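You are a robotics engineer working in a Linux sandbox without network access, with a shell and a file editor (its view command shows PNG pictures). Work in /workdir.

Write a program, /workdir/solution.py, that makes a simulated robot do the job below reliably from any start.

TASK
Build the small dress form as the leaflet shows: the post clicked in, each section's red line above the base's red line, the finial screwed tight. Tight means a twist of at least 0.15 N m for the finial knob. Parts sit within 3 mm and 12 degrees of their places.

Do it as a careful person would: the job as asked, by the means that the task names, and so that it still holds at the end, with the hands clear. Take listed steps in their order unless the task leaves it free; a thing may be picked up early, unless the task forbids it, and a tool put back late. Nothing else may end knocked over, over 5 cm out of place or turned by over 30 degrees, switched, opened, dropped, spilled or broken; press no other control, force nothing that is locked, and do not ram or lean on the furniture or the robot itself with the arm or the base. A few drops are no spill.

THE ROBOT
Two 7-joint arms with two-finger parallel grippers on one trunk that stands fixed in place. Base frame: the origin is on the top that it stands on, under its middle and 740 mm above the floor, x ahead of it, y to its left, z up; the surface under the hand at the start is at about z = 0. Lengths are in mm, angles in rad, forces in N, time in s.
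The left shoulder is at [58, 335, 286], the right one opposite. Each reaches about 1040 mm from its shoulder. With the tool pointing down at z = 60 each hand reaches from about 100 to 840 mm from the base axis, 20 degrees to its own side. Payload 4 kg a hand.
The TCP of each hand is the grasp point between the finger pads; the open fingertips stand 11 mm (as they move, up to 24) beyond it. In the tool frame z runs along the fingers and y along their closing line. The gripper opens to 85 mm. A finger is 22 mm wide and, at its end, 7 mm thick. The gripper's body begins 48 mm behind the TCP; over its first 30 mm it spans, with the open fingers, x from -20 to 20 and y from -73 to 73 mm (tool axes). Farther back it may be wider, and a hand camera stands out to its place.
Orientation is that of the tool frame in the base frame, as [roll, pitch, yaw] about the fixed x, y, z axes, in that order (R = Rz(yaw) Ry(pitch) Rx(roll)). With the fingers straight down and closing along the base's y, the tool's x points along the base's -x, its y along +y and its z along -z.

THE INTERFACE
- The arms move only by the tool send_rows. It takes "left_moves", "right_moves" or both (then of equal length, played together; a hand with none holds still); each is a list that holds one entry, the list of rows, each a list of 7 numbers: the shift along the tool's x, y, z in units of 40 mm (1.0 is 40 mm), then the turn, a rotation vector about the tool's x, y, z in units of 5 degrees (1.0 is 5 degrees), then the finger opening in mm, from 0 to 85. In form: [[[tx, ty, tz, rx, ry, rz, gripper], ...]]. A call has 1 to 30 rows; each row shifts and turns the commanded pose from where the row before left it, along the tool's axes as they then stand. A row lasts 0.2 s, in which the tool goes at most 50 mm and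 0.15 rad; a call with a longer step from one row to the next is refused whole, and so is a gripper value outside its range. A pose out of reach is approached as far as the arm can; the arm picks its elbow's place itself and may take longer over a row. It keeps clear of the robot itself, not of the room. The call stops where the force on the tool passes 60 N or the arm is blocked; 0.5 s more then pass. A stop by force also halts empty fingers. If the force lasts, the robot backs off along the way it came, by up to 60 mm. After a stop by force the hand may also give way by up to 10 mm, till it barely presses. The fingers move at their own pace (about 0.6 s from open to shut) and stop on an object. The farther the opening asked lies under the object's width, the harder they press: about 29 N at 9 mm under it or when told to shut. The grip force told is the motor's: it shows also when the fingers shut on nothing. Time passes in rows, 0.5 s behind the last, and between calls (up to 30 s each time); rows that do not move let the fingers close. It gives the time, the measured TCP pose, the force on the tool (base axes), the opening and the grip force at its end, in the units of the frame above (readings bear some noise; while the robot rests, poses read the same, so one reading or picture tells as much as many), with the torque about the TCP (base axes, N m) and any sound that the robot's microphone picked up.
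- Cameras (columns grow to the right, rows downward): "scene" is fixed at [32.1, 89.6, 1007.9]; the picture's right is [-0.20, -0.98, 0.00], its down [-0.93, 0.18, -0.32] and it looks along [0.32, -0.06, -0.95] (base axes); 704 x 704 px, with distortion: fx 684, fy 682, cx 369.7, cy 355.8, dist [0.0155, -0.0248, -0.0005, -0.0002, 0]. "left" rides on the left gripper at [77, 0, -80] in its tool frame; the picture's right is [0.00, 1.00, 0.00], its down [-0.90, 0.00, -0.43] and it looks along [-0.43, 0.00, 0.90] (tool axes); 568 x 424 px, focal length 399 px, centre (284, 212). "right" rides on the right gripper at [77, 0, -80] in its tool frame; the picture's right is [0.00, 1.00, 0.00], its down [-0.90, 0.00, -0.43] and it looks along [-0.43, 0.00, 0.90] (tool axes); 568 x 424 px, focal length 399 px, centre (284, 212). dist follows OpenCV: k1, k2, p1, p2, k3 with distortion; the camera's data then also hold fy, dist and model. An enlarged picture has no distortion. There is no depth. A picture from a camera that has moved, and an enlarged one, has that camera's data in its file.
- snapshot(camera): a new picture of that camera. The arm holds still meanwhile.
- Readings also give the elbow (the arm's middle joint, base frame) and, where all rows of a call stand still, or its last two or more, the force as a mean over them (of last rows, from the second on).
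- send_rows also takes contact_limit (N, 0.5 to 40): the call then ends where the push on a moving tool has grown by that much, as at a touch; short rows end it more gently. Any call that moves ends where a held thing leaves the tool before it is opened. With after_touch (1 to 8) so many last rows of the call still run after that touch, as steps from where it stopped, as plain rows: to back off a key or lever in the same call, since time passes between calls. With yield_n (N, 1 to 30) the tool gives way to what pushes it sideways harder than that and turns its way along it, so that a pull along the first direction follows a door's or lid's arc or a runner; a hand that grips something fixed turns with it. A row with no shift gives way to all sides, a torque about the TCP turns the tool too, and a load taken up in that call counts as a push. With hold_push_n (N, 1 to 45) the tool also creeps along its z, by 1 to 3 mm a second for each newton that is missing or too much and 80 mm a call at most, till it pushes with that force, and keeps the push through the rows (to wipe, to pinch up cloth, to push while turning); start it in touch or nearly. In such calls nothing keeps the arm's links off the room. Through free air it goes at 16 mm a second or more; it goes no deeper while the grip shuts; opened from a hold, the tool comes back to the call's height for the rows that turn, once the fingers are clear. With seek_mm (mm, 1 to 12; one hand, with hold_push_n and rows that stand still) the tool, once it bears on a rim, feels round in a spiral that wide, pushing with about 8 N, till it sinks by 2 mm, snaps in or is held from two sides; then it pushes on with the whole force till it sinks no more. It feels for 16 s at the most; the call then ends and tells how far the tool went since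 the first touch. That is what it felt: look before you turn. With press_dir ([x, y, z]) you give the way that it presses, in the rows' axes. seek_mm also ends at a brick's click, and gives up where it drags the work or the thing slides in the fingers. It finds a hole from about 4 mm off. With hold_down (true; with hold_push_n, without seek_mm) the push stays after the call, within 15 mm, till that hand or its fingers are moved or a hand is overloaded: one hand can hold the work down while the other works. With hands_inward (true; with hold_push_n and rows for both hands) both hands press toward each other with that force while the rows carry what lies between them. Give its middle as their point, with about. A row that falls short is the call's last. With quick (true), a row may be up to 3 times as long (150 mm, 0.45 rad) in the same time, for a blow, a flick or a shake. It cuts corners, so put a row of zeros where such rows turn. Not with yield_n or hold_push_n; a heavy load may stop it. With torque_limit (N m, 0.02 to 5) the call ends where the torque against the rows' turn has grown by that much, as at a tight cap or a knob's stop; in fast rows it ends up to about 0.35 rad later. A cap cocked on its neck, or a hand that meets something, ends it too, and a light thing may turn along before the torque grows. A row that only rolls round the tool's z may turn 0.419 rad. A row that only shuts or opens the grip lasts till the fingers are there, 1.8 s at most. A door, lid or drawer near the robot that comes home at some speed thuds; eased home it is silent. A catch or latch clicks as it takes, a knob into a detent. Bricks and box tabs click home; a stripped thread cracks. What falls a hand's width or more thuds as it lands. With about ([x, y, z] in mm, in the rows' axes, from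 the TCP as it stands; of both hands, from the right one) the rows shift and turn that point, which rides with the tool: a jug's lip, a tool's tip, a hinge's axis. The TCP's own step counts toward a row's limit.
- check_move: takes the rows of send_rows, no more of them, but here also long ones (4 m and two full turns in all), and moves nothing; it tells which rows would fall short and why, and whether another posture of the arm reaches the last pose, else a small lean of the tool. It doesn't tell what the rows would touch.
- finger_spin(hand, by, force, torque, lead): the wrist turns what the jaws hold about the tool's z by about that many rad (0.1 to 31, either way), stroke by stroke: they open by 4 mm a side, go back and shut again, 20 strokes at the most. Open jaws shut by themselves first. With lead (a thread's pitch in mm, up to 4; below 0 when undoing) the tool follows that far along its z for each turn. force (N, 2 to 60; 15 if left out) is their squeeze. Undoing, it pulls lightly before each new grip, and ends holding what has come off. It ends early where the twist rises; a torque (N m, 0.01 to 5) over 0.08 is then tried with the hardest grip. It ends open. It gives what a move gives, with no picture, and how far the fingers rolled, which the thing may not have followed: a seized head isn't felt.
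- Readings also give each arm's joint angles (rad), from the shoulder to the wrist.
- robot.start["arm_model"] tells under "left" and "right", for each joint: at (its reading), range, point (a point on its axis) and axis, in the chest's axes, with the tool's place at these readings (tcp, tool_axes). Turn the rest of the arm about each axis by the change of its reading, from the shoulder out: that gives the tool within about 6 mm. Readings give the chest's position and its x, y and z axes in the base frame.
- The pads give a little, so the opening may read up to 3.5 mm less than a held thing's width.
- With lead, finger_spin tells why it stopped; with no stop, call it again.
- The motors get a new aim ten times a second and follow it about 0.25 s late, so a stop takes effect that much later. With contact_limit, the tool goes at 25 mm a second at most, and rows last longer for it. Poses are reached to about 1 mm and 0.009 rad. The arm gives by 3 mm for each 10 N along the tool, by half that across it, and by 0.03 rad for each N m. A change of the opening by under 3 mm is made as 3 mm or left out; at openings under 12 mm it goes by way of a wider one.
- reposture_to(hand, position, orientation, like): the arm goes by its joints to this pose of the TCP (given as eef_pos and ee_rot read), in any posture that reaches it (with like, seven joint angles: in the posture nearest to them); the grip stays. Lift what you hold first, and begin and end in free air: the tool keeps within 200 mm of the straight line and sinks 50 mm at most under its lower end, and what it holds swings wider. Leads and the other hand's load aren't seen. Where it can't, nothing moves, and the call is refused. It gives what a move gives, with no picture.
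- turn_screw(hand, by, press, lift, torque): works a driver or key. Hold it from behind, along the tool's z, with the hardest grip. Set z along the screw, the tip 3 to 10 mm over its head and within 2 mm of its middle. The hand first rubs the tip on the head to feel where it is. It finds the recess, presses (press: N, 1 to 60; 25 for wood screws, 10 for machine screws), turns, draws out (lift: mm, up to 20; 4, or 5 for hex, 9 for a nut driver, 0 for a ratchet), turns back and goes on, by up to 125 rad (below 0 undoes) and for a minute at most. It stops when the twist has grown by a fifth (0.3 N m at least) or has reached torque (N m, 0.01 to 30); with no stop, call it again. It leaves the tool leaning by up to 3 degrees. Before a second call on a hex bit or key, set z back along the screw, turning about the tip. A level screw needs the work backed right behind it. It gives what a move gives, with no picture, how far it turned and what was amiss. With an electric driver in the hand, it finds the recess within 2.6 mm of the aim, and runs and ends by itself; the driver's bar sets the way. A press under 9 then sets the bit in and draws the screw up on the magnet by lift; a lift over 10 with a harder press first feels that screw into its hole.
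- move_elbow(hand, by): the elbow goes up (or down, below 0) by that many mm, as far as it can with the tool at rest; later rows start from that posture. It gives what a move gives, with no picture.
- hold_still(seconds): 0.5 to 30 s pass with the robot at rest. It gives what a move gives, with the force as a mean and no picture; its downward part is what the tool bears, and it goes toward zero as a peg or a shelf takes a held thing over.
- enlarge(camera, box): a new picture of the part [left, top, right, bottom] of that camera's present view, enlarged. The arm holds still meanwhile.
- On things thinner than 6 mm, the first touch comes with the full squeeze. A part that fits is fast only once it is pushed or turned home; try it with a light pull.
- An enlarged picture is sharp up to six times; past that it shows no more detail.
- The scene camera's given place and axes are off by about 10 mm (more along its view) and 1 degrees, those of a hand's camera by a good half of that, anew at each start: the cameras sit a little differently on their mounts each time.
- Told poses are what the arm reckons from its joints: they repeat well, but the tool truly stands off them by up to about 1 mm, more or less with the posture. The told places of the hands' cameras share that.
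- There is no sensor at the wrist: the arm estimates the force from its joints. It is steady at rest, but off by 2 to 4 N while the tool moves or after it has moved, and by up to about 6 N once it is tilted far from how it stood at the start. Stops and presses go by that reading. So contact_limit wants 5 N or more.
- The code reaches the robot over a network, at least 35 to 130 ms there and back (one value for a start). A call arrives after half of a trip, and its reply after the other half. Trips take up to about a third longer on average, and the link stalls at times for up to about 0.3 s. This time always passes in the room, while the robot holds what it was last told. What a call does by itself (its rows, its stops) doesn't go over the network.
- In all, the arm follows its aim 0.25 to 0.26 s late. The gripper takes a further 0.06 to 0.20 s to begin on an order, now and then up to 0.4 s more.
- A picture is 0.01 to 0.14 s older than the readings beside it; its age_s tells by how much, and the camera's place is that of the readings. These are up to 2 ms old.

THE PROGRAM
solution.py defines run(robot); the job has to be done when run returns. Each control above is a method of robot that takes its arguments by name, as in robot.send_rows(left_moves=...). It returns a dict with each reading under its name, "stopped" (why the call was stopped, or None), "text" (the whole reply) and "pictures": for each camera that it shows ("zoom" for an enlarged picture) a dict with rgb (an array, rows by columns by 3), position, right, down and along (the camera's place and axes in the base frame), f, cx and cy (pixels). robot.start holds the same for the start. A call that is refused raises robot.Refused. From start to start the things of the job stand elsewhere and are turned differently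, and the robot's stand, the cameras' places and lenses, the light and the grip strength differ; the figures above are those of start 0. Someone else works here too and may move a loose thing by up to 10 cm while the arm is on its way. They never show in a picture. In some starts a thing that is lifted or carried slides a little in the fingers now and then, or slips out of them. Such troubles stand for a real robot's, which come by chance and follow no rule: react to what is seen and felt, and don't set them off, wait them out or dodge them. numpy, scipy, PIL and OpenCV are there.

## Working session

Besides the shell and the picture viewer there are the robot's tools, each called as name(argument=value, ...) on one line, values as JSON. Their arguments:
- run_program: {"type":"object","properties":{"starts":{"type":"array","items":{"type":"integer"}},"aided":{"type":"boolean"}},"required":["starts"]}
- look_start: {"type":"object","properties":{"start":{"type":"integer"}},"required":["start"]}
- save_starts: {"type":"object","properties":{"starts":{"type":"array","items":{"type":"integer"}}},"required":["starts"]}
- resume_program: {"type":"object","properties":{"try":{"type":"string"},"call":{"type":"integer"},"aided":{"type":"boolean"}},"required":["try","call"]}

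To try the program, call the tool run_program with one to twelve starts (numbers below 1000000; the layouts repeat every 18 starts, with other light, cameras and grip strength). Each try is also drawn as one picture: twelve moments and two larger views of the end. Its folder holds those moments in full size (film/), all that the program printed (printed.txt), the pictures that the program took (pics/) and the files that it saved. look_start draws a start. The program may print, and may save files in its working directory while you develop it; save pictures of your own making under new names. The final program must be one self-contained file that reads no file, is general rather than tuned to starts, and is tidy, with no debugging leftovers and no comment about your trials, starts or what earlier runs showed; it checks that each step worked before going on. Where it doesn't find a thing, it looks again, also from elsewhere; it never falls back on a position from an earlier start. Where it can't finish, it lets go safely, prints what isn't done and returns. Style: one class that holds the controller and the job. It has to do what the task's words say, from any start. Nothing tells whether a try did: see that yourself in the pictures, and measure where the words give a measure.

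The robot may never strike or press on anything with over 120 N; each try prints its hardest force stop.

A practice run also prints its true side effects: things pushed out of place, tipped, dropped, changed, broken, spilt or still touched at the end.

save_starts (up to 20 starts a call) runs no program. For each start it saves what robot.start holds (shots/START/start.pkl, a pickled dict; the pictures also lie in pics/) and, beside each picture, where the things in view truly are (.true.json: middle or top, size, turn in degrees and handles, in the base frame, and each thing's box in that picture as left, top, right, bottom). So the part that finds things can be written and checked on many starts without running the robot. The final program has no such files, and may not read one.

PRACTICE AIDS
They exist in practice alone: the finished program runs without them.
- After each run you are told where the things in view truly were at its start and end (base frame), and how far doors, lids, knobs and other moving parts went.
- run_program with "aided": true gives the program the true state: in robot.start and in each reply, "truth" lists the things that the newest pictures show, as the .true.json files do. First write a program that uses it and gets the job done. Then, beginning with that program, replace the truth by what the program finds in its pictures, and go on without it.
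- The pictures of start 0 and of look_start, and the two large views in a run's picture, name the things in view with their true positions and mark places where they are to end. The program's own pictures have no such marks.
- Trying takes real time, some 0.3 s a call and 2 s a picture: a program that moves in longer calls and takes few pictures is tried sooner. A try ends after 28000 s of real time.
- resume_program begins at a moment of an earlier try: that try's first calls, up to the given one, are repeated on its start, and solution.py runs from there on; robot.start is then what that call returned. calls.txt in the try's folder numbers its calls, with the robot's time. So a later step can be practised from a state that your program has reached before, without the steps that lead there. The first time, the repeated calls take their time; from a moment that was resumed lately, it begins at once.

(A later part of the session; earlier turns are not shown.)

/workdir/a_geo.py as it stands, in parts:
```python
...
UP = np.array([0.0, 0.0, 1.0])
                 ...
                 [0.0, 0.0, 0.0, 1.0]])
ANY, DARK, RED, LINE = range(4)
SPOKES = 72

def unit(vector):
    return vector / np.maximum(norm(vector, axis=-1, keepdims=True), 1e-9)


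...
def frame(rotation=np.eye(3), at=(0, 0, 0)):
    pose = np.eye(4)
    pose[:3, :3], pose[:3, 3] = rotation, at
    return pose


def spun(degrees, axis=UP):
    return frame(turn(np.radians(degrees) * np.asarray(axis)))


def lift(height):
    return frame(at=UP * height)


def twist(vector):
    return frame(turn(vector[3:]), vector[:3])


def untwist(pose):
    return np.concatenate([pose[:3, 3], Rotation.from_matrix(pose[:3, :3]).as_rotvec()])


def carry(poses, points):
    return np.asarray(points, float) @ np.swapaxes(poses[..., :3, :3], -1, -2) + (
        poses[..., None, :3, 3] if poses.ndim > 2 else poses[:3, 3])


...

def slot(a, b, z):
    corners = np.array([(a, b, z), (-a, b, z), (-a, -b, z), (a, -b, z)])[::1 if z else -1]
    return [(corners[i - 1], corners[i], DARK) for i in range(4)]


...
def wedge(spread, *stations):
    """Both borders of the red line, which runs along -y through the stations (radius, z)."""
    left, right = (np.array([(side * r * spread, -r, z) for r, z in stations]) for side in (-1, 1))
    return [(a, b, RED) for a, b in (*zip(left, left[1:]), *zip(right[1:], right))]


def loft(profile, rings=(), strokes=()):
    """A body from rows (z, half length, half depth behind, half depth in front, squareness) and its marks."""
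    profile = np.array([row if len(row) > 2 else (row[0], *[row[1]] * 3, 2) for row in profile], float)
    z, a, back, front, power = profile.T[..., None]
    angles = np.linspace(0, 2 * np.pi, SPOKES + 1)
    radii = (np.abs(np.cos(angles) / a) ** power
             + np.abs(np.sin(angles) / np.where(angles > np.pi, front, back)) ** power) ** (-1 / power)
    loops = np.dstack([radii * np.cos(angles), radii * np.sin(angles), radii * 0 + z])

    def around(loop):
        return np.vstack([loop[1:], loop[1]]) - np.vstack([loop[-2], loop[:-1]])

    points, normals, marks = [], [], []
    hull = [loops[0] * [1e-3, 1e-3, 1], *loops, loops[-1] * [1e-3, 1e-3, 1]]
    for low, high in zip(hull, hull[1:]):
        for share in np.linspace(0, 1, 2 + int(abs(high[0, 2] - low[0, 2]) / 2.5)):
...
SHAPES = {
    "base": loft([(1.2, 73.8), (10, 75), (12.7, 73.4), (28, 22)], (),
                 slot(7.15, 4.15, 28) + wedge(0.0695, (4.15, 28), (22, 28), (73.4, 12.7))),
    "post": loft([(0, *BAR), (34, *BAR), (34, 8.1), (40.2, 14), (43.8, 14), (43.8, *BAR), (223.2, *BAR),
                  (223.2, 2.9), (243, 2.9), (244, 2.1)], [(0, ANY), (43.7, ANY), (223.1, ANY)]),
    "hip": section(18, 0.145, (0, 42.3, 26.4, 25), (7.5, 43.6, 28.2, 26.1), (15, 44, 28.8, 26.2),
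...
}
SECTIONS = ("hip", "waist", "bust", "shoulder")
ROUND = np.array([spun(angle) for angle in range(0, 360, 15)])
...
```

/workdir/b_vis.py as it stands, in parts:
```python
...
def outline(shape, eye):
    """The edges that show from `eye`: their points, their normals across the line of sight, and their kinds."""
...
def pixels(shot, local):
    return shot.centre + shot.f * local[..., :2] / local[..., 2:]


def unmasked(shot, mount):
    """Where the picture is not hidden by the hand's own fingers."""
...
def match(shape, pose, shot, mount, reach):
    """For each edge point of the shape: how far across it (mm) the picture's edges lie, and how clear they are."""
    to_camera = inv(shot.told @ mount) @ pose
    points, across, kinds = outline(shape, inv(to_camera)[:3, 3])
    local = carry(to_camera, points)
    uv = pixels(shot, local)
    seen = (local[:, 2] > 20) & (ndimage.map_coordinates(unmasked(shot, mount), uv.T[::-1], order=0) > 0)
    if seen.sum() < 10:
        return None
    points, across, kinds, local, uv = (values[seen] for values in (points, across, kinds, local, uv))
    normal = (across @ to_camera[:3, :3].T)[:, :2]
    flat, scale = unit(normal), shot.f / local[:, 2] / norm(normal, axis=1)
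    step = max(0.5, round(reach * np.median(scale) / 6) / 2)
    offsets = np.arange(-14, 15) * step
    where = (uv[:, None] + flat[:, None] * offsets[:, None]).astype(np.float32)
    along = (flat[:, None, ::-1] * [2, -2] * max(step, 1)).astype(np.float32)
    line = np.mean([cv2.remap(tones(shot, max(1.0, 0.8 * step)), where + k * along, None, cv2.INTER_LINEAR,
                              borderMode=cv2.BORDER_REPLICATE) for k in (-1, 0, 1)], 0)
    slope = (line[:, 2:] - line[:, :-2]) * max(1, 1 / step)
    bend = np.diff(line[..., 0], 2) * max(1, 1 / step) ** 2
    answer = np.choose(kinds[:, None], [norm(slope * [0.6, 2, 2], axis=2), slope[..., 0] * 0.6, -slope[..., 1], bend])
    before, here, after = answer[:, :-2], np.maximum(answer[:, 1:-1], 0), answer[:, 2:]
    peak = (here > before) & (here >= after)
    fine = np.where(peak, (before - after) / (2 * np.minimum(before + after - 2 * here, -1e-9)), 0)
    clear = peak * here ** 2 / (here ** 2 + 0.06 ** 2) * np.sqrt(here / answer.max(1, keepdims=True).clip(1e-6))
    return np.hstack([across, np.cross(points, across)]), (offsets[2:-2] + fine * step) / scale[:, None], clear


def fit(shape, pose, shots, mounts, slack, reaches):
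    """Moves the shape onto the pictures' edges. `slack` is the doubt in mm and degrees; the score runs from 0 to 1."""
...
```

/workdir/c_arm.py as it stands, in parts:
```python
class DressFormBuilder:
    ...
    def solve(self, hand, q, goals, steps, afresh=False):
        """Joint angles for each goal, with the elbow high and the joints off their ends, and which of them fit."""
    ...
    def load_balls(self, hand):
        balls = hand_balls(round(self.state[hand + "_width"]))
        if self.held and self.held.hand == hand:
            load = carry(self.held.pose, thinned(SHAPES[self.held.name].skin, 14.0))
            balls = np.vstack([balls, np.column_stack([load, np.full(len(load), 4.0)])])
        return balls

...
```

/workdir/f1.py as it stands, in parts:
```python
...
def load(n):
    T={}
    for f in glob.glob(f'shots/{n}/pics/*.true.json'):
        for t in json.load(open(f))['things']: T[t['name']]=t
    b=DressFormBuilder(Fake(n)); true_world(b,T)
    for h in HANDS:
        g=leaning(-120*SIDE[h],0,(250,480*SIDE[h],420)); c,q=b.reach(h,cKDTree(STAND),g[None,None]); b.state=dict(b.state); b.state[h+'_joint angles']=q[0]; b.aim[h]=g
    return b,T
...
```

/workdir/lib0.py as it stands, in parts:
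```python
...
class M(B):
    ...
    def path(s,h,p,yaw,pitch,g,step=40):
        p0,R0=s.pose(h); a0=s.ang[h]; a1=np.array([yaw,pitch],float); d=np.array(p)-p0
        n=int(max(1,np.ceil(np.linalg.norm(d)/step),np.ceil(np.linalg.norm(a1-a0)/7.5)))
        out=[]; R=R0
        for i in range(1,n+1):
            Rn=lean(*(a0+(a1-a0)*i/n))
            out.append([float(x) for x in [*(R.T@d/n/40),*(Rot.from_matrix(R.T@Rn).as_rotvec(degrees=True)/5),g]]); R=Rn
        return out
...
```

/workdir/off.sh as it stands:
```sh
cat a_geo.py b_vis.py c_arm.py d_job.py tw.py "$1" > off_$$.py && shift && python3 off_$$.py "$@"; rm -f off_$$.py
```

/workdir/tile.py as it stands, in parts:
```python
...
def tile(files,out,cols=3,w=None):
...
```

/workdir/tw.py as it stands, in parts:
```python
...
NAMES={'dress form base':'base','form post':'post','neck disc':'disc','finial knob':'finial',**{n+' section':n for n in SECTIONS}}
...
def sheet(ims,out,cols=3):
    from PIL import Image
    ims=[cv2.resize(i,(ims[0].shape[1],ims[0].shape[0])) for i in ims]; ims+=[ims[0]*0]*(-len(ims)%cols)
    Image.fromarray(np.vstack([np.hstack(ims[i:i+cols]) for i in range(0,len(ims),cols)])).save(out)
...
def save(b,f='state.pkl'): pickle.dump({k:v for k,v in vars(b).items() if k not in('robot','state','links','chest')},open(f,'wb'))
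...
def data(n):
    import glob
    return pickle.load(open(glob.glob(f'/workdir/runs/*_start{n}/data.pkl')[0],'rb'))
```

View /workdir/v/a.png

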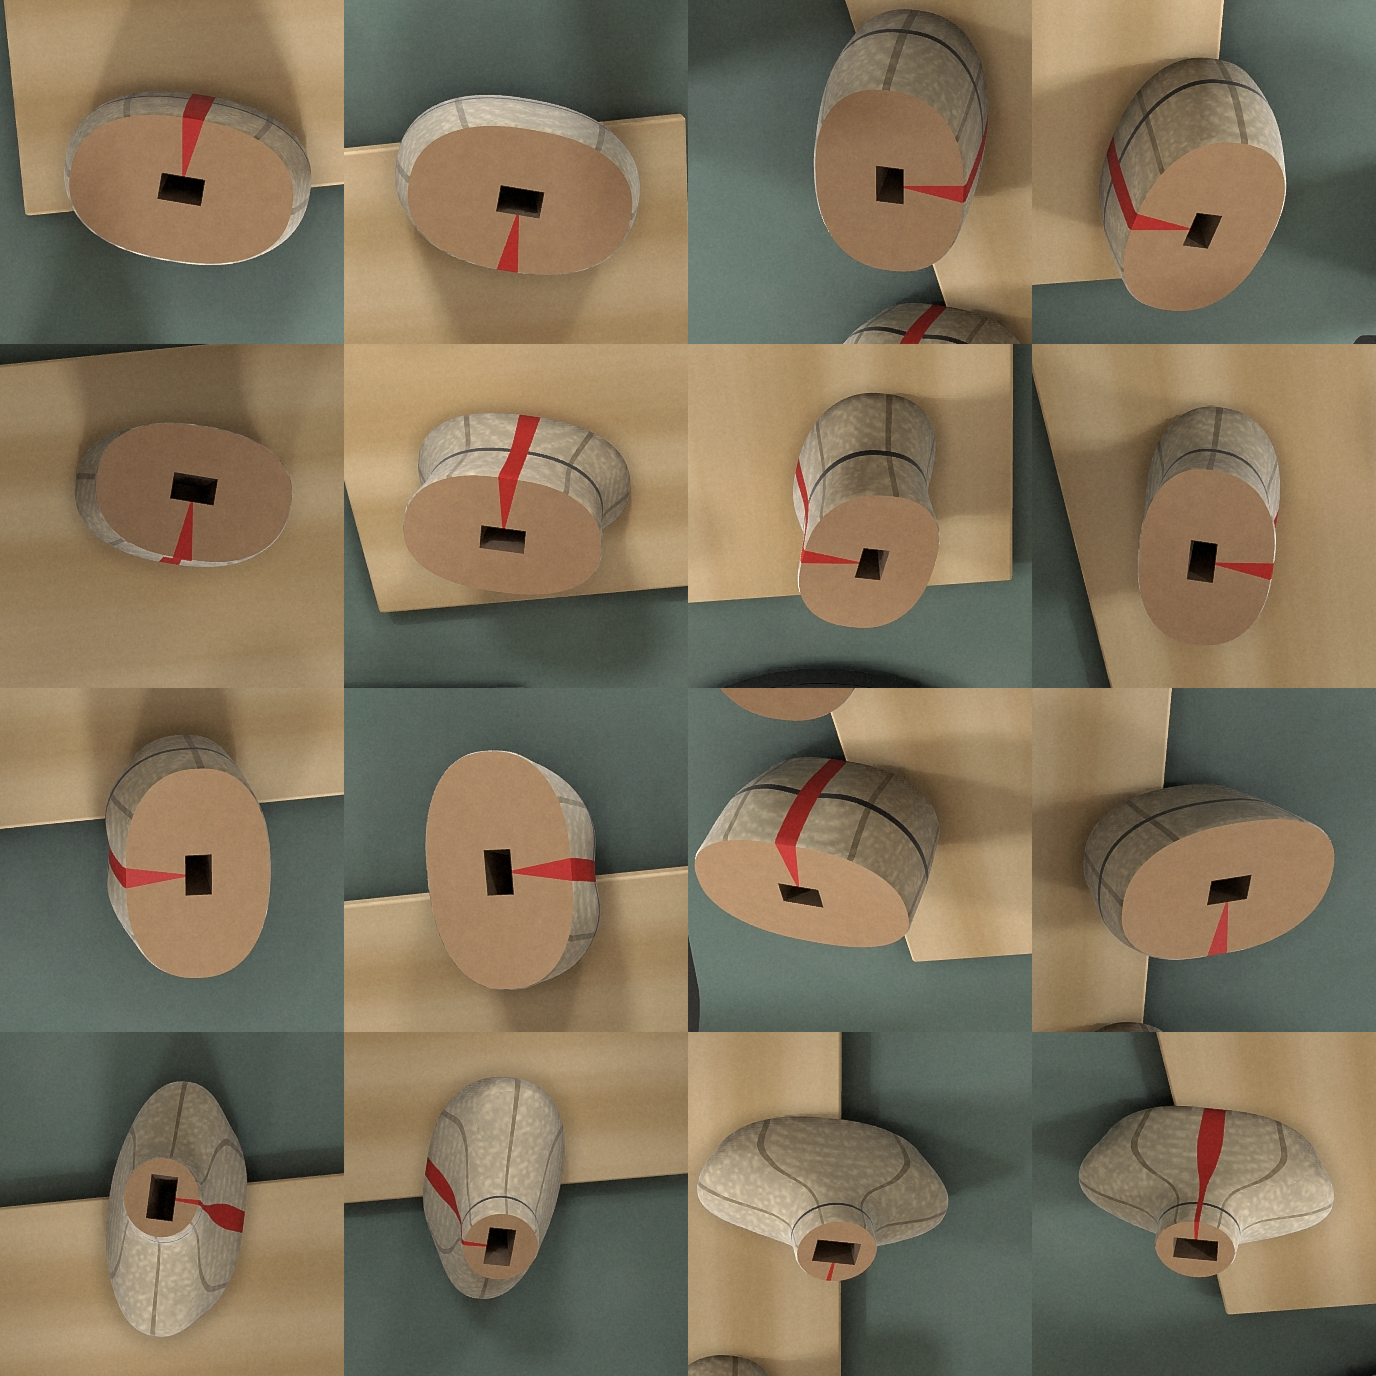

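```bash
cd /workdir && cat > f6.py <<'EOF'
import sys
PROF={'hip':[(0, 42.3, 26.4, 25), (7.5, 43.6, 28.2, 26.1), (15, 44, 28.8, 26.2),(22.5, 43.8, 28.7, 26.1), (30, 42.7, 27.9, 25.5), (37.5, 41.1, 26.1, 25.5), (45, 38.3, 24.3, 24.5)],
'waist':[(0, 39, 25, 24.8), (7.5, 36.4, 23.4, 24), (15, 33.9, 21.2, 22.5),(22.5, 32.3, 20.4, 21.5), (30, 33.4, 20.6, 21.7), (37.5, 34.7, 21.5, 22.8), (45, 34, 22, 23)],
'bust':[(0, 33.5, 21.8, 24), (7, 35.6, 22.9, 26.9), (14, 36.9, 23.4, 28),(21, 37.9, 24.1, 30.5), (28, 38.8, 24.4, 29.6), (35, 39.6, 24.8, 26.2), (42, 39.2, 24.5, 24.9)],
'shoulder':[(0, 39.7, 24.6, 25.6), (6, 42.3, 24.3, 24.1), (12, 45, 21.8, 20.6),(18, 44.6, 19.7, 18), (24, 35.5, 17.2, 15.7), (30, 21.5, 15.4, 14.3), (35, 15.3, 14.1, 12.7),(40, 13.9, 13.6, 12.7), (48, 13.5, 13, 12.5)]}
DS=[data(n) for n in range(108,120)]
out={}
for k in SECTIONS:
    res=[]
    for D in DS:
        t=[t for n,t in D['T'].items() if NAMES.get(n)==k][0]; shots=[v['zoom'][k] for v in D['views'] if k in v['zoom']]
        best=None
        for d in ([0] if t['tilt']<3 else range(0,360,45)):
            P=frame(at=t['centre'])@spun(t['tilt'],(np.cos(np.radians(d)),np.sin(np.radians(d)),0))@spun(t['yaw'])@lift(-SHAPES[k].height/2)
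            r=fit(SHAPES[k],P,shots,D['mounts'],(4,4,4,6,6,6),(5,3,2,1.5,1,1))
            if best is None or r[1]>best[1]: best=r
        res.append(best[0]); print(k,round(best[1],2),carry(best[0],UP*SHAPES[k].height/2)-t['centre'],round(np.degrees(np.arccos(best[0][2,2])),1),t['tilt'],end=' | ')
    out[k]=res; print()
pickle.dump(out,open('secposes.pkl','wb'))
EOF
time sh off.sh f6.py
```

```text
hip 0.47 [ 1.01 -0.97 -0.69] 12.5 13 | hip 0.33 [-0.1   3.03  0.46] 0.5 0 | hip 0.34 [ 0.81 -0.47 -1.81] 0.4 0 | hip 0.55 [ 0.03 -2.22 -0.06] 0.3 0 | hip 0.52 [ 0.88 -0.5  -0.72] 0.3 0 | hip 0.44 [ 0.83 -1.18  1.14] 0.5 0 | hip 0.52 [-0.69  0.63  0.12] 0.1 0 | hip 0.38 [ 0.27  0.98 -0.91] 0.6 0 | hip 0.53 [ 0.16 -0.03  0.09] 0.3 0 | hip 0.48 [ 1.01 -0.99 -0.35] 0.5 0 | hip 0.45 [ 0.76 -0.15 -0.08] 0.7 0 | hip 0.41 [-2.49 -1.23  1.03] 0.4 0 | 
waist 0.37 [-0.62  0.06 -0.83] 1.2 0 | waist 0.29 [-2.9   0.45  0.32] 1.0 0 | waist 0.22 [ 3.17 -0.94 -1.17] 1.5 0 | waist 0.36 [-0.83 -0.24  0.16] 0.8 0 | waist 0.39 [ 0.06 -0.07 -0.87] 1.0 0 | waist 0.33 [-1.99 -0.85  1.37] 0.3 0 | waist 0.36 [0.03 0.17 0.34] 0.7 0 | waist 0.32 [ 0.02  1.49 -1.06] 15.6 15 | waist 0.3 [-0.36 -0.3   0.02] 0.8 0 | waist 0.32 [-0.99  0.03 -0.72] 0.7 0 | waist 0.32 [ 0.03 -0.13 -0.57] 1.0 0 | waist 0.26 [-0.13 -0.26  0.97] 1.7 0 | 
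bust 0.52 [-1.88  0.97 -0.78] 0.1 0 | bust 0.35 [0.29 1.72 1.62] 0.4 0 | bust 0.27 [ 3.18 -4.41 -0.87] 2.1 0 | bust 0.52 [0.47 1.75 0.42] 0.3 0 | bust 0.51 [ 0.89 -2.91 -0.76] 13.5 14 | bust 0.39 [-2.7   1.31  1.96] 0.4 0 | bust 0.51 [ 2.82 -1.57  1.33] 12.4 13 | bust 0.39 [0.59 3.19 0.47] 9.1 9 | bust 0.4 [1.54 2.61 0.25] 0.1 0 | bust 0.44 [-0.53 -2.12 -0.62] 13.4 14 | bust 0.41 [ 0.41 -0.96 -0.05] 0.5 0 | bust 0.33 [-2.75  0.05  0.34] 17.2 17 | 
shoulder 0.35 [ 0.46 -0.55 -0.53] 12.8 12 | shoulder 0.28 [-1.61 -0.39  0.44] 12.3 12 | shoulder 0.25 [ 2.08 -1.4  -1.12] 0.3 0 | shoulder 0.43 [-0.26 -0.71  0.29] 0.4 0 | shoulder 0.46 [ 0.52  0.93 -0.46] 0.4 0 | shoulder 0.43 [-0.6  -1.52  1.03] 11.0 11 | shoulder 0.53 [-1.07  0.27  1.03] 11.2 11 | shoulder 0.36 [-0.44  0.81  0.16] 0.5 0 | shoulder 0.43 [ 0.37 -0.98  0.16] 0.3 0 | shoulder 0.38 [-0.1  -0.38 -0.02] 12.7 13 | shoulder 0.36 [0.05 0.27 0.36] 0.6 0 | shoulder 0.33 [-1.53 -0.9  -0.24] 13.9 14 | 
real	0m20.552s
user	0m19.639s
sys	0m1.000s
```

```bash
cd /workdir && python3 - <<'EOF'
s=open('a_geo.py').read()
s=s.replace('''    """A body from rows (z, half length, half depth behind, half depth in front, squareness) and its marks."""
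    profile = np.array([row if len(row) > 2 else (row[0], *[row[1]] * 3, 2) for row in profile], float)
    z, a, back, front, power = profile.T[..., None]
    angles = np.linspace(0, 2 * np.pi, SPOKES + 1)
    radii = (np.abs(np.cos(angles) / a) ** power
             + np.abs(np.sin(angles) / np.where(angles > np.pi, front, back)) ** power) ** (-1 / power)
''','''    """A body from rows (z, half length, half depth behind, half depth in front, squareness, lobes) and its marks."""
    profile = np.array([(*row, 0)[:6] if len(row) > 2 else (row[0], *[row[1]] * 3, 2, 0) for row in profile], float)
    z, a, back, front, power, lobes = profile.T[..., None]
    angles = np.linspace(0, 2 * np.pi, SPOKES + 1)
    radii = (np.abs(np.cos(angles) / a) ** power
             + np.abs(np.sin(angles) / np.where(angles > np.pi, front, back)) ** power) ** (-1 / power)
    radii += lobes * np.exp(-((np.abs(angles - 1.5 * np.pi) - 0.55) / 0.35) ** 2)
''')
open('a_geo.py','w').write(s)
EOF
cat > f7.py <<'EOF'
import sys
exec(open('f6.py').read().split('DS=')[0])
k=sys.argv[1]; DS=[data(n) for n in range(108,120)]; A=pickle.load(open('secposes.pkl','rb'))[k]
def make(p):
    top,front=p[-1][0],p[-1][3]
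    return loft(p,[(top,ANY),(0,ANY)],slot(7.5,4.5,top)+slot(7.5,4.5,0)+wedge(0.08 if k=='shoulder' else 0.145,(4.5,top),(front,top)))
p=np.array([(*r,2.0 if r[1]<20 else 2.38,0) for r in PROF[k]],float)
items=[]
for D,a in zip(DS,A):
    for v in D['views']:
        if k in v['zoom']: items.append([v['zoom'][k],D['mounts'],a,a])
n=len(p); free=[(i,j) for i in range(n) for j in ((1,2,3,4,5) if k=='bust' and 0<i<n-1 else (1,2,3,4))]
p0=p.copy()
for reach in (3,2,2,1.5,1.2,1,1):
    sh=make(p); dr=[]
    for i,j in free:
        q=p.copy(); q[i,j]+=.01; dr.append((make(q).radii-sh.radii)/.01)
    H=np.zeros((len(free),)*2); g=np.zeros(len(free)); sc=[]
    for it in items:
        s,M,a,pose=it
        stiff=1/(np.array([2,2,2,.7,.7,.7])*np.repeat([1,np.pi/180],3))**2
        m=match(sh,pose,s,M[s.hand],reach)
        if m is None: continue
        J,G,C=m; drift=untwist(inv(a)@pose); ch=np.zeros(6)
        tc=inv(s.told@M[s.hand])@pose; pts,acr,kinds=outline(sh,inv(tc)[:3,3]); L=carry(tc,pts); uv=pixels(s,L)
        seen=(L[:,2]>20)&(ndimage.map_coordinates(unmasked(s,M[s.hand]),uv.T[::-1],order=0)>0); pts,acr,kinds=pts[seen],acr[seen],kinds[seen]
        for w in reach*np.array([.7,.5,.4,.3,.25,.25]):
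            miss=G-(J@ch)[:,None]; like=C*np.exp(-.5*(miss/w)**2); W=like.max(1); miss=miss[np.arange(len(miss)),like.argmax(1)]
            S=J.T*W/(3*w)**2; Hp=S@J+np.diag(stiff); d=np.linalg.solve(Hp,S@miss-stiff*(drift+ch)); ch+=d
        miss=miss-J@d; it[3]=pose@twist(ch); sc.append(W.mean())
        row=np.interp(pts[:,2],sh.levels,np.arange(n)); th=np.arctan2(pts[:,1],pts[:,0])%(2*np.pi); co=[row,th*SPOKES/2/np.pi]
        on=(kinds==ANY)*(acr[:,0]*np.cos(th)+acr[:,1]*np.sin(th))
        B=np.column_stack([ndimage.map_coordinates(x,co,order=1,mode='nearest')*on for x in dr]); SB=B.T*W/(3*w)**2
        H+=SB@B-SB@J@np.linalg.solve(Hp,S@B); g+=SB@miss
    R=[]; r=[]
    idx={f:i for i,f in enumerate(free)}
    for (i,j),c in idx.items():
        e=np.zeros(len(free)); e[c]=1/(.3 if j==4 else 2); R.append(e); r.append((p0[i,j]-p[i,j])*e[c])
        if j==4 and (i+1,j) in idx: e=np.zeros(len(free)); e[c]=40; e[idx[i+1,j]]=-40; R.append(e); r.append(-40*(p[i,j]-p[i+1,j]))
        if j<4 and k!='shoulder' and 0<i<n-1:
            e=np.zeros(len(free)); e[c]=-4; e[idx[i+1,j]]=e[idx[i-1,j]]=2; R.append(e); r.append(-2*(p[i-1,j]-2*p[i,j]+p[i+1,j]))
    R=np.array(R); d=np.linalg.solve(H+R.T@R,g+R.T@r)
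    for (i,j),x in zip(free,d): p[i,j]+=x
    print(k,reach,round(np.mean(sc),3),end=' | ')
print(); print([tuple(float(round(x,2 if j==4 else 1)) for j,x in enumerate(r)) for r in p])
sh=make(p); z,th=np.meshgrid(np.arange(sh.height,0,-.25),np.radians(np.arange(0,360,.5)),indexing='ij')
rad=ndimage.map_coordinates(sh.radii,[np.interp(z,sh.levels,np.arange(n)),th*SPOKES/2/np.pi],order=1)
P=np.dstack([rad*np.cos(th),rad*np.sin(th),z]); N=unit(np.cross(np.gradient(P,axis=0),np.gradient(P,axis=1))); acc=np.zeros(P.shape); ws=np.zeros(z.shape)+1e-6
for s,M,a,pose in items:
    tc=inv(s.told@M[s.hand])@pose; w=np.maximum((unit(inv(tc)[:3,3]-P)*N).sum(-1)-.3,0)**2; uv=pixels(s,carry(tc,P)).astype(np.float32)
    w*=cv2.remap(unmasked(s,M[s.hand]),uv,None,cv2.INTER_NEAREST); acc+=w[...,None]*cv2.remap(np.ascontiguousarray(s.rgb),uv,None,cv2.INTER_LINEAR); ws+=w
pickle.dump((p,acc/ws[...,None]),open(f'v/{k}.pkl','wb'))
EOF
(sh off.sh f7.py hip; sh off.sh f7.py waist) > v/o1.txt 2>&1 & (sh off.sh f7.py bust; sh off.sh f7.py shoulder) > v/o2.txt 2>&1; wait; cat v/o1.txt v/o2.txt; python3 -c "
import pickle,numpy as np,cv2
from PIL import Image
Image.fromarray(cv2.resize(np.vstack([pickle.load(open(f'v/{k}.pkl','rb'))[1] for k in ('shoulder','bust','waist','hip')]).clip(0,255).astype(np.uint8),None,fx=2,fy=1)).save('v/a.png')"
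```

```text
hip 3 0.885 | hip 2 0.868 | hip 2 0.867 | hip 1.5 0.843 | hip 1.2 0.817 | hip 1 0.791 | hip 1 0.792 | 
[(0.0, 42.5, 26.9, 24.8, 2.36, 0.0), (7.5, 43.7, 28.3, 25.7, 2.36, 0.0), (15.0, 44.1, 29.0, 26.0, 2.35, 0.0), (22.5, 43.9, 28.9, 26.0, 2.35, 0.0), (30.0, 42.8, 28.0, 25.8, 2.35, 0.0), (37.5, 41.0, 26.3, 25.2, 2.36, 0.0), (45.0, 38.3, 24.4, 24.4, 2.36, 0.0)]
waist 3 0.751 | waist 2 0.775 | waist 2 0.796 | waist 1.5 0.762 | waist 1.2 0.725 | waist 1 0.689 | waist 1 0.691 | 
[(0.0, 38.7, 24.6, 25.0, 2.36, 0.0), (7.5, 36.2, 22.8, 24.1, 2.36, 0.0), (15.0, 33.3, 21.2, 23.0, 2.34, 0.0), (22.5, 31.6, 20.3, 22.5, 2.33, 0.0), (30.0, 31.7, 20.4, 22.7, 2.35, 0.0), (37.5, 32.7, 20.9, 23.3, 2.36, 0.0), (45.0, 33.3, 21.4, 24.1, 2.38, 0.0)]
bust 3 0.835 | bust 2 0.826 | bust 2 0.831 | bust 1.5 0.799 | bust 1.2 0.766 | bust 1 0.732 | bust 1 0.733 | 
[(0.0, 33.7, 21.7, 24.4, 2.41, 0.0), (7.0, 35.3, 22.5, 26.4, 2.43, 1.0), (14.0, 36.7, 23.1, 28.0, 2.45, -1.0), (21.0, 37.9, 23.5, 28.9, 2.47, 2.4), (28.0, 38.8, 24.0, 28.9, 2.47, 1.9), (35.0, 39.2, 24.3, 27.5, 2.45, -0.7), (42.0, 39.3, 24.5, 25.1, 2.41, 0.0)]
shoulder 3 0.834 | shoulder 2 0.833 | shoulder 2 0.838 | shoulder 1.5 0.804 | shoulder 1.2 0.772 | shoulder 1 0.742 | shoulder 1 0.745 | 
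[(0.0, 39.8, 24.6, 25.6, 2.38, 0.0), (6.0, 42.9, 24.0, 23.9, 2.34, 0.0), (12.0, 46.0, 22.1, 21.0, 2.31, 0.0), (18.0, 45.4, 19.6, 17.6, 2.26, 0.0), (24.0, 35.1, 17.3, 15.5, 2.21, 0.0), (30.0, 20.4, 15.6, 14.1, 2.17, 0.0), (35.0, 15.4, 14.4, 12.7, 2.13, 0.0), (40.0, 14.4, 13.2, 12.6, 2.09, 0.0), (48.0, 13.3, 12.9, 12.4, 2.04, 0.0)]
```

View /workdir/v/a.png

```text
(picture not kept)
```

```bash
cd /workdir && python3 - <<'EOF'
s=open('a_geo.py').read()
a=s.index('def slot('); b=s.index('SECTIONS = (')
new='''def path(points, kind):
    """Marks along a line on a surface; seen from outside, the dark or red side is on its left."""
    marks = []
    for start, end in zip(points, points[1:]):
        count = int(np.clip(norm(end - start) / 2, 1, 5) + norm(end - start) / 6)
        places = start + np.outer((np.arange(count) + 0.5) / count, end - start)
        marks.append(np.column_stack([places, np.tile([*unit(end - start), kind], (count, 1))]))
    return np.vstack(marks)


def slot(a, b, z):
    return path(np.array([(a, b, z), (-a, b, z), (-a, -b, z), (a, -b, z), (a, b, z)])[::1 if z else -1], DARK)


def bore(radius, z):
    angles = np.linspace(0, 2 * np.pi, 25)[::1 if z else -1]
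    return path(np.column_stack([radius * np.cos(angles), radius * np.sin(angles), 0 * angles + z]), DARK)


def wedge(spread, *stations):
    """Both borders of the red line, which runs along -y through the stations (radius, z)."""
    left, right = (np.array([(side * r * spread, -r, z) for r, z in stations]) for side in (-1, 1))
    return np.vstack([path(left, RED), path(right[::-1], RED)])


def girth(profile, angles):
    """Radii of rows (z, half length, half depth behind, half depth in front, squareness, bulge of the breast)."""
    _, a, back, front, power, bulge = profile.T[..., None]
    radii = (np.abs(np.cos(angles) / a) ** power
             + np.abs(np.sin(angles) / np.where(angles > np.pi, front, back)) ** power) ** (-1 / power)
    radii += bulge * np.exp(-((np.abs(angles - 1.5 * np.pi) - 0.55) / 0.35) ** 2)
    return radii, np.dstack([radii * np.cos(angles), radii * np.sin(angles), radii * 0 + profile[:, :1]])


def thinned(points, pitch):
    return np.unique(np.round(points / pitch), axis=0, return_index=True)[1]


def loft(profile, paint, rings=(), marks=()):
    """A body from rows as in `girth`, or (z, radius) where it is round; `paint` gives the material at x, y, z."""
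    profile = np.array([(*row, 0)[:6] if len(row) > 2 else (row[0], *[row[1]] * 3, 2, 0) for row in profile], float)
    radii, loops = girth(profile, np.linspace(0, 2 * np.pi, SPOKES + 1))
    levels = profile[:, 0] + 1e-6 * np.arange(len(profile))

    def around(loop):
        return np.vstack([loop[1:], loop[1]]) - np.vstack([loop[-2], loop[:-1]])

    points, normals, marks = [], [], list(marks)
    hull = [loops[0] * [1e-3, 1e-3, 1], *loops, loops[-1] * [1e-3, 1e-3, 1]]
    for low, high in zip(hull, hull[1:]):
        for share in np.linspace(0, 1, 2 + int(norm(high[0] - low[0]) / 3)):
            points.append(low + share * (high - low))
            normals.append(unit(np.cross(around(points[-1]), high - low)))
    for level, kind, way in rings:
        marks.append(path(np.apply_along_axis(lambda line: np.interp(level, levels, line), 0, loops)[::way], kind))
    keep = thinned(np.vstack(points), min(4, radii.max() / 6))
    skin = np.vstack(points)[keep]
    return SimpleNamespace(points=np.array(points), normals=np.array(normals), marks=np.vstack(marks), levels=levels,
                           radii=radii, height=profile[-1, 0], skin=skin, outward=np.vstack(normals)[keep],
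                           paint=paint(*skin.T) + np.zeros(len(skin), int))


def section(tape, tape_width, *rows):
    """A foam section: linen sides with seams, tape and the red line, and cork ends round a slot."""
    profile = np.array([(*row, 0)[:6] for row in rows])
    top, (_, a, back, front, power, _) = profile[-1, 0], profile.T[..., None]

    def meridian(degrees):
        x, y = (np.sign(v) * abs(v) ** (2 / power) for v in (np.cos(np.radians(degrees)), np.sin(np.radians(degrees))))
        return girth(profile, np.arctan2(y * np.where(y < 0, front, back), x * a) % (2 * np.pi))[1][:, 0]

    def paint(x, y, z):
        return np.select([(abs(x) < 7.5) & (abs(y) < 4.5), abs(x) < -0.15 * y, z % top < 0.01], [BLACK, SCARLET, CORK], LINEN)

    bands = [(266.4, 273.6, RED), (0, 3.8, DARK), (176.2, 180, DARK), *((t - 1.8, t + 1.8, DARK) for t in (60, 120, 240, 300))]
    marks = [path(line, kind) for low, high, kind in bands for line in (meridian(high), meridian(low)[::-1])]
    x, y, _ = meridian(273.6)[-1]
    marks += [slot(7.5, 4.5, top), slot(7.5, 4.5, 0), wedge(-x / y, (4.5, top), (-y, top))]
    rings = [(top, ANY, 1), (0, ANY, 1), (tape - tape_width / 2, DARK, 2), (tape + tape_width / 2, DARK, -2)]
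    return loft(profile, paint, rings, marks)


BAR = (6.8, 3.85, 3.85, 12)
SHAPES = {
    "base": loft([(1.2, 73.8), (10, 75), (12.7, 73.4), (28, 22)], lambda x, y, z: np.where(abs(x) < -0.07 * y, SCARLET, BLACK),
                 (), [slot(7.15, 4.15, 28), wedge(0.0695, (4.15, 28), (22, 28), (73.4, 12.7))]),
    "post": loft([(0, *BAR), (34, *BAR), (34, 8.1), (40.2, 14), (43.8, 14), (43.8, *BAR), (223.2, *BAR),
                  (223.2, 2.9), (243, 2.9), (244, 2.1)], lambda x, y, z: np.where(abs(z - 39) < 5, BRASS, STEEL),
                 [(z, ANY, 1) for z in (0, 43.7, 223.1)]),
    "hip": section(17.6, 2.0, (0, 42.5, 26.9, 24.8, 2.36), (7.5, 43.7, 28.3, 25.7, 2.36), (15, 44.1, 29, 26, 2.36),
                   (22.5, 43.9, 28.9, 26, 2.36), (30, 42.8, 28, 25.8, 2.36), (37.5, 41, 26.3, 25.2, 2.36),
                   (45, 38.3, 24.4, 24.4, 2.36)),
    "waist": section(23.0, 2.0, (0, 38.4, 24.5, 24.6, 2.36), (7.5, 36.2, 22.8, 24, 2.36), (15, 33.3, 21.2, 23, 2.36),
                     (22.5, 31.6, 20.3, 22.5, 2.36), (30, 31.7, 20.4, 22.7, 2.36), (37.5, 32.6, 20.9, 23.3, 2.36),
                     (45, 33.4, 21.5, 24.2, 2.36)),
    "bust": section(22.6, 1.9, (0, 33.5, 21.6, 24.3, 2.38), (7, 35.3, 22.5, 26, 2.38, 0.3), (14, 36.7, 23.1, 27.7, 2.38, 1.2),
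                    (21, 37.9, 23.5, 29, 2.38, 2.4), (28, 38.8, 24, 28.8, 2.38, 2), (35, 39.2, 24.3, 27, 2.38, 0.6),
                    (42, 39.4, 24.5, 25.2, 2.38)),
    "shoulder": section(38.8, 1.0, (0, 39.6, 24.6, 25.4, 2.38), (6, 42.9, 24, 23.9, 2.34), (12, 46, 22.1, 21, 2.31),
                        (18, 45.4, 19.6, 17.6, 2.26), (24, 35.1, 17.3, 15.5, 2.21), (30, 20.4, 15.6, 14.1, 2.17),
                        (35, 15.4, 14.4, 12.7, 2.13), (40, 14.2, 13.2, 12.6, 2.09), (48, 13.3, 12.9, 12.4, 2.04)),
    "disc": loft([(0, 15), (1, 16), (9, 16), (10, 15)], lambda x, y, z: WALNUT, (), [bore(3.5, 10), bore(3.5, 0)]),
    "finial": loft([(0, 10.9), (3.1, 10.9), (4.9, 8.95), (12.2, 8.95), (15.3, 13.35), (26.8, 13.1), (34, 3.9)],
                   lambda x, y, z: np.where(z < 12.3, BRASS, WALNUT), [(0, ANY, 1), (12.2, ANY, 1)], [bore(2.6, 0)]),
}
'''
s=s[:a]+new+s[b:]
s=s.replace('ANY, DARK, RED, LINE = range(4)\n','''ANY, DARK, RED = range(3)
TABLE, WOOD, LINEN, CORK, WALNUT, BRASS, SCARLET, BLACK, STEEL, PAPER, BLUE = range(11)
# Each material's redness, blueness and brightness against the table's (as logarithms), then their spreads.
PALETTE = np.array([(0.000, 0.00, 0.00, 0.020, 0.030, 0.40), (0.172, -0.21, 0.20, 0.018, 0.040, 0.30),
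                    (0.160, -0.10, 0.00, 0.016, 0.035, 0.45), (0.250, -0.20, 0.12, 0.020, 0.028, 0.25),
                    (0.340, -0.14, -0.50, 0.045, 0.075, 0.28), (0.000, -0.80, -0.15, 0.150, 0.220, 0.45),
                    (0.950, 0.00, -0.50, 0.250, 0.090, 0.35), (0.185, 0.06, -0.75, 0.030, 0.045, 0.25),
                    (0.187, 0.02, 0.15, 0.020, 0.040, 0.28), (0.177, 0.05, 0.72, 0.020, 0.035, 0.18),
                    (0.127, 0.24, -0.10, 0.025, 0.050, 0.50)])
''')
open('a_geo.py','w').write(s)
s=open('b_vis.py').read()
s=s.replace('''    bend = np.diff(line[..., 0], 2) * max(1, 1 / step) ** 2
''','').replace(', -slope[..., 1], bend])',', -slope[..., 1]])')
s+='''

def hues(rgb):
    light = np.log(cv2.GaussianBlur(rgb.astype(np.float32), (0, 0), 1.2) + 6)
    red, blue = light[..., 0] - light[..., 1], light[..., 2] - light[..., 1]
    return np.dstack([red + 0.55 * blue, blue, light[..., 1]])


def table_colour(shot):
    """The colour of the table in a wide picture, where it is the greenest of the large areas."""
    colours = hues(shot.rgb).reshape(-1, 3)
    return np.median(colours[colours[:, 0] < np.percentile(colours[:, 0], 10) + 0.05], 0)


def materials(shot, table):
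    """The likeliest material at each pixel."""
    colours = hues(shot.rgb) - table
    for brightness in (0.3, 1):
        misses = (((colours[..., None, :] - PALETTE[:, :3]) / PALETTE[:, 3:]) ** 2) @ [1, 1, brightness]
        labels = (np.log1p(misses / 6) * 4.5 + 0.4 * np.log(PALETTE[:, 3:]).sum(1)).argmin(-1)
        ground = labels <= WOOD
        if ground.mean() > 0.1:
            colours[..., 2] -= np.median((colours[..., 2] - PALETTE[labels, 2])[ground])
    return cv2.medianBlur(labels.astype(np.uint8), 3)
'''
open('b_vis.py','w').write(s)
s=open('c_arm.py').read()
s=s.replace('''            load = carry(self.held.pose, thinned(SHAPES[self.held.name].skin, 14.0))
''','''            skin = SHAPES[self.held.name].skin
            load = carry(self.held.pose, skin[thinned(skin, 14.0)])
''')
open('c_arm.py','w').write(s)
EOF
cat >> tw.py <<'EOF'
COLS=np.array([(0,110,0),(255,200,150),(150,150,0),(220,100,40),(120,0,120),(255,230,0),(255,0,0),(0,0,0),(0,200,255),(230,230,230),(0,0,255),(90,90,90)],np.uint8)
EOF
cat > f4.py <<'EOF'
ims=[]
for k,s in SHAPES.items(): print(k,len(s.skin),len(s.marks),s.points.shape)
for n in (108,110,111,113,117,119):
    D=data(n)
    for v in D['views'][::4]:
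        t0=time.time(); ims+=[COLS[materials(v['wide'],table_colour(v['wide']))]]
print(time.time()-t0)
sheet(ims,'v/a.png',3)
EOF
sh off.sh f4.py
```

```text
base 2110 64 (61, 73, 3)
post 1812 216 (106, 73, 3)
hip 1111 994 (54, 73, 3)
waist 911 856 (51, 73, 3)
bust 944 836 (52, 73, 3)
shoulder 866 796 (56, 73, 3)
disc 378 48 (20, 73, 3)
finial 610 168 (30, 73, 3)
0.2593412399291992
```

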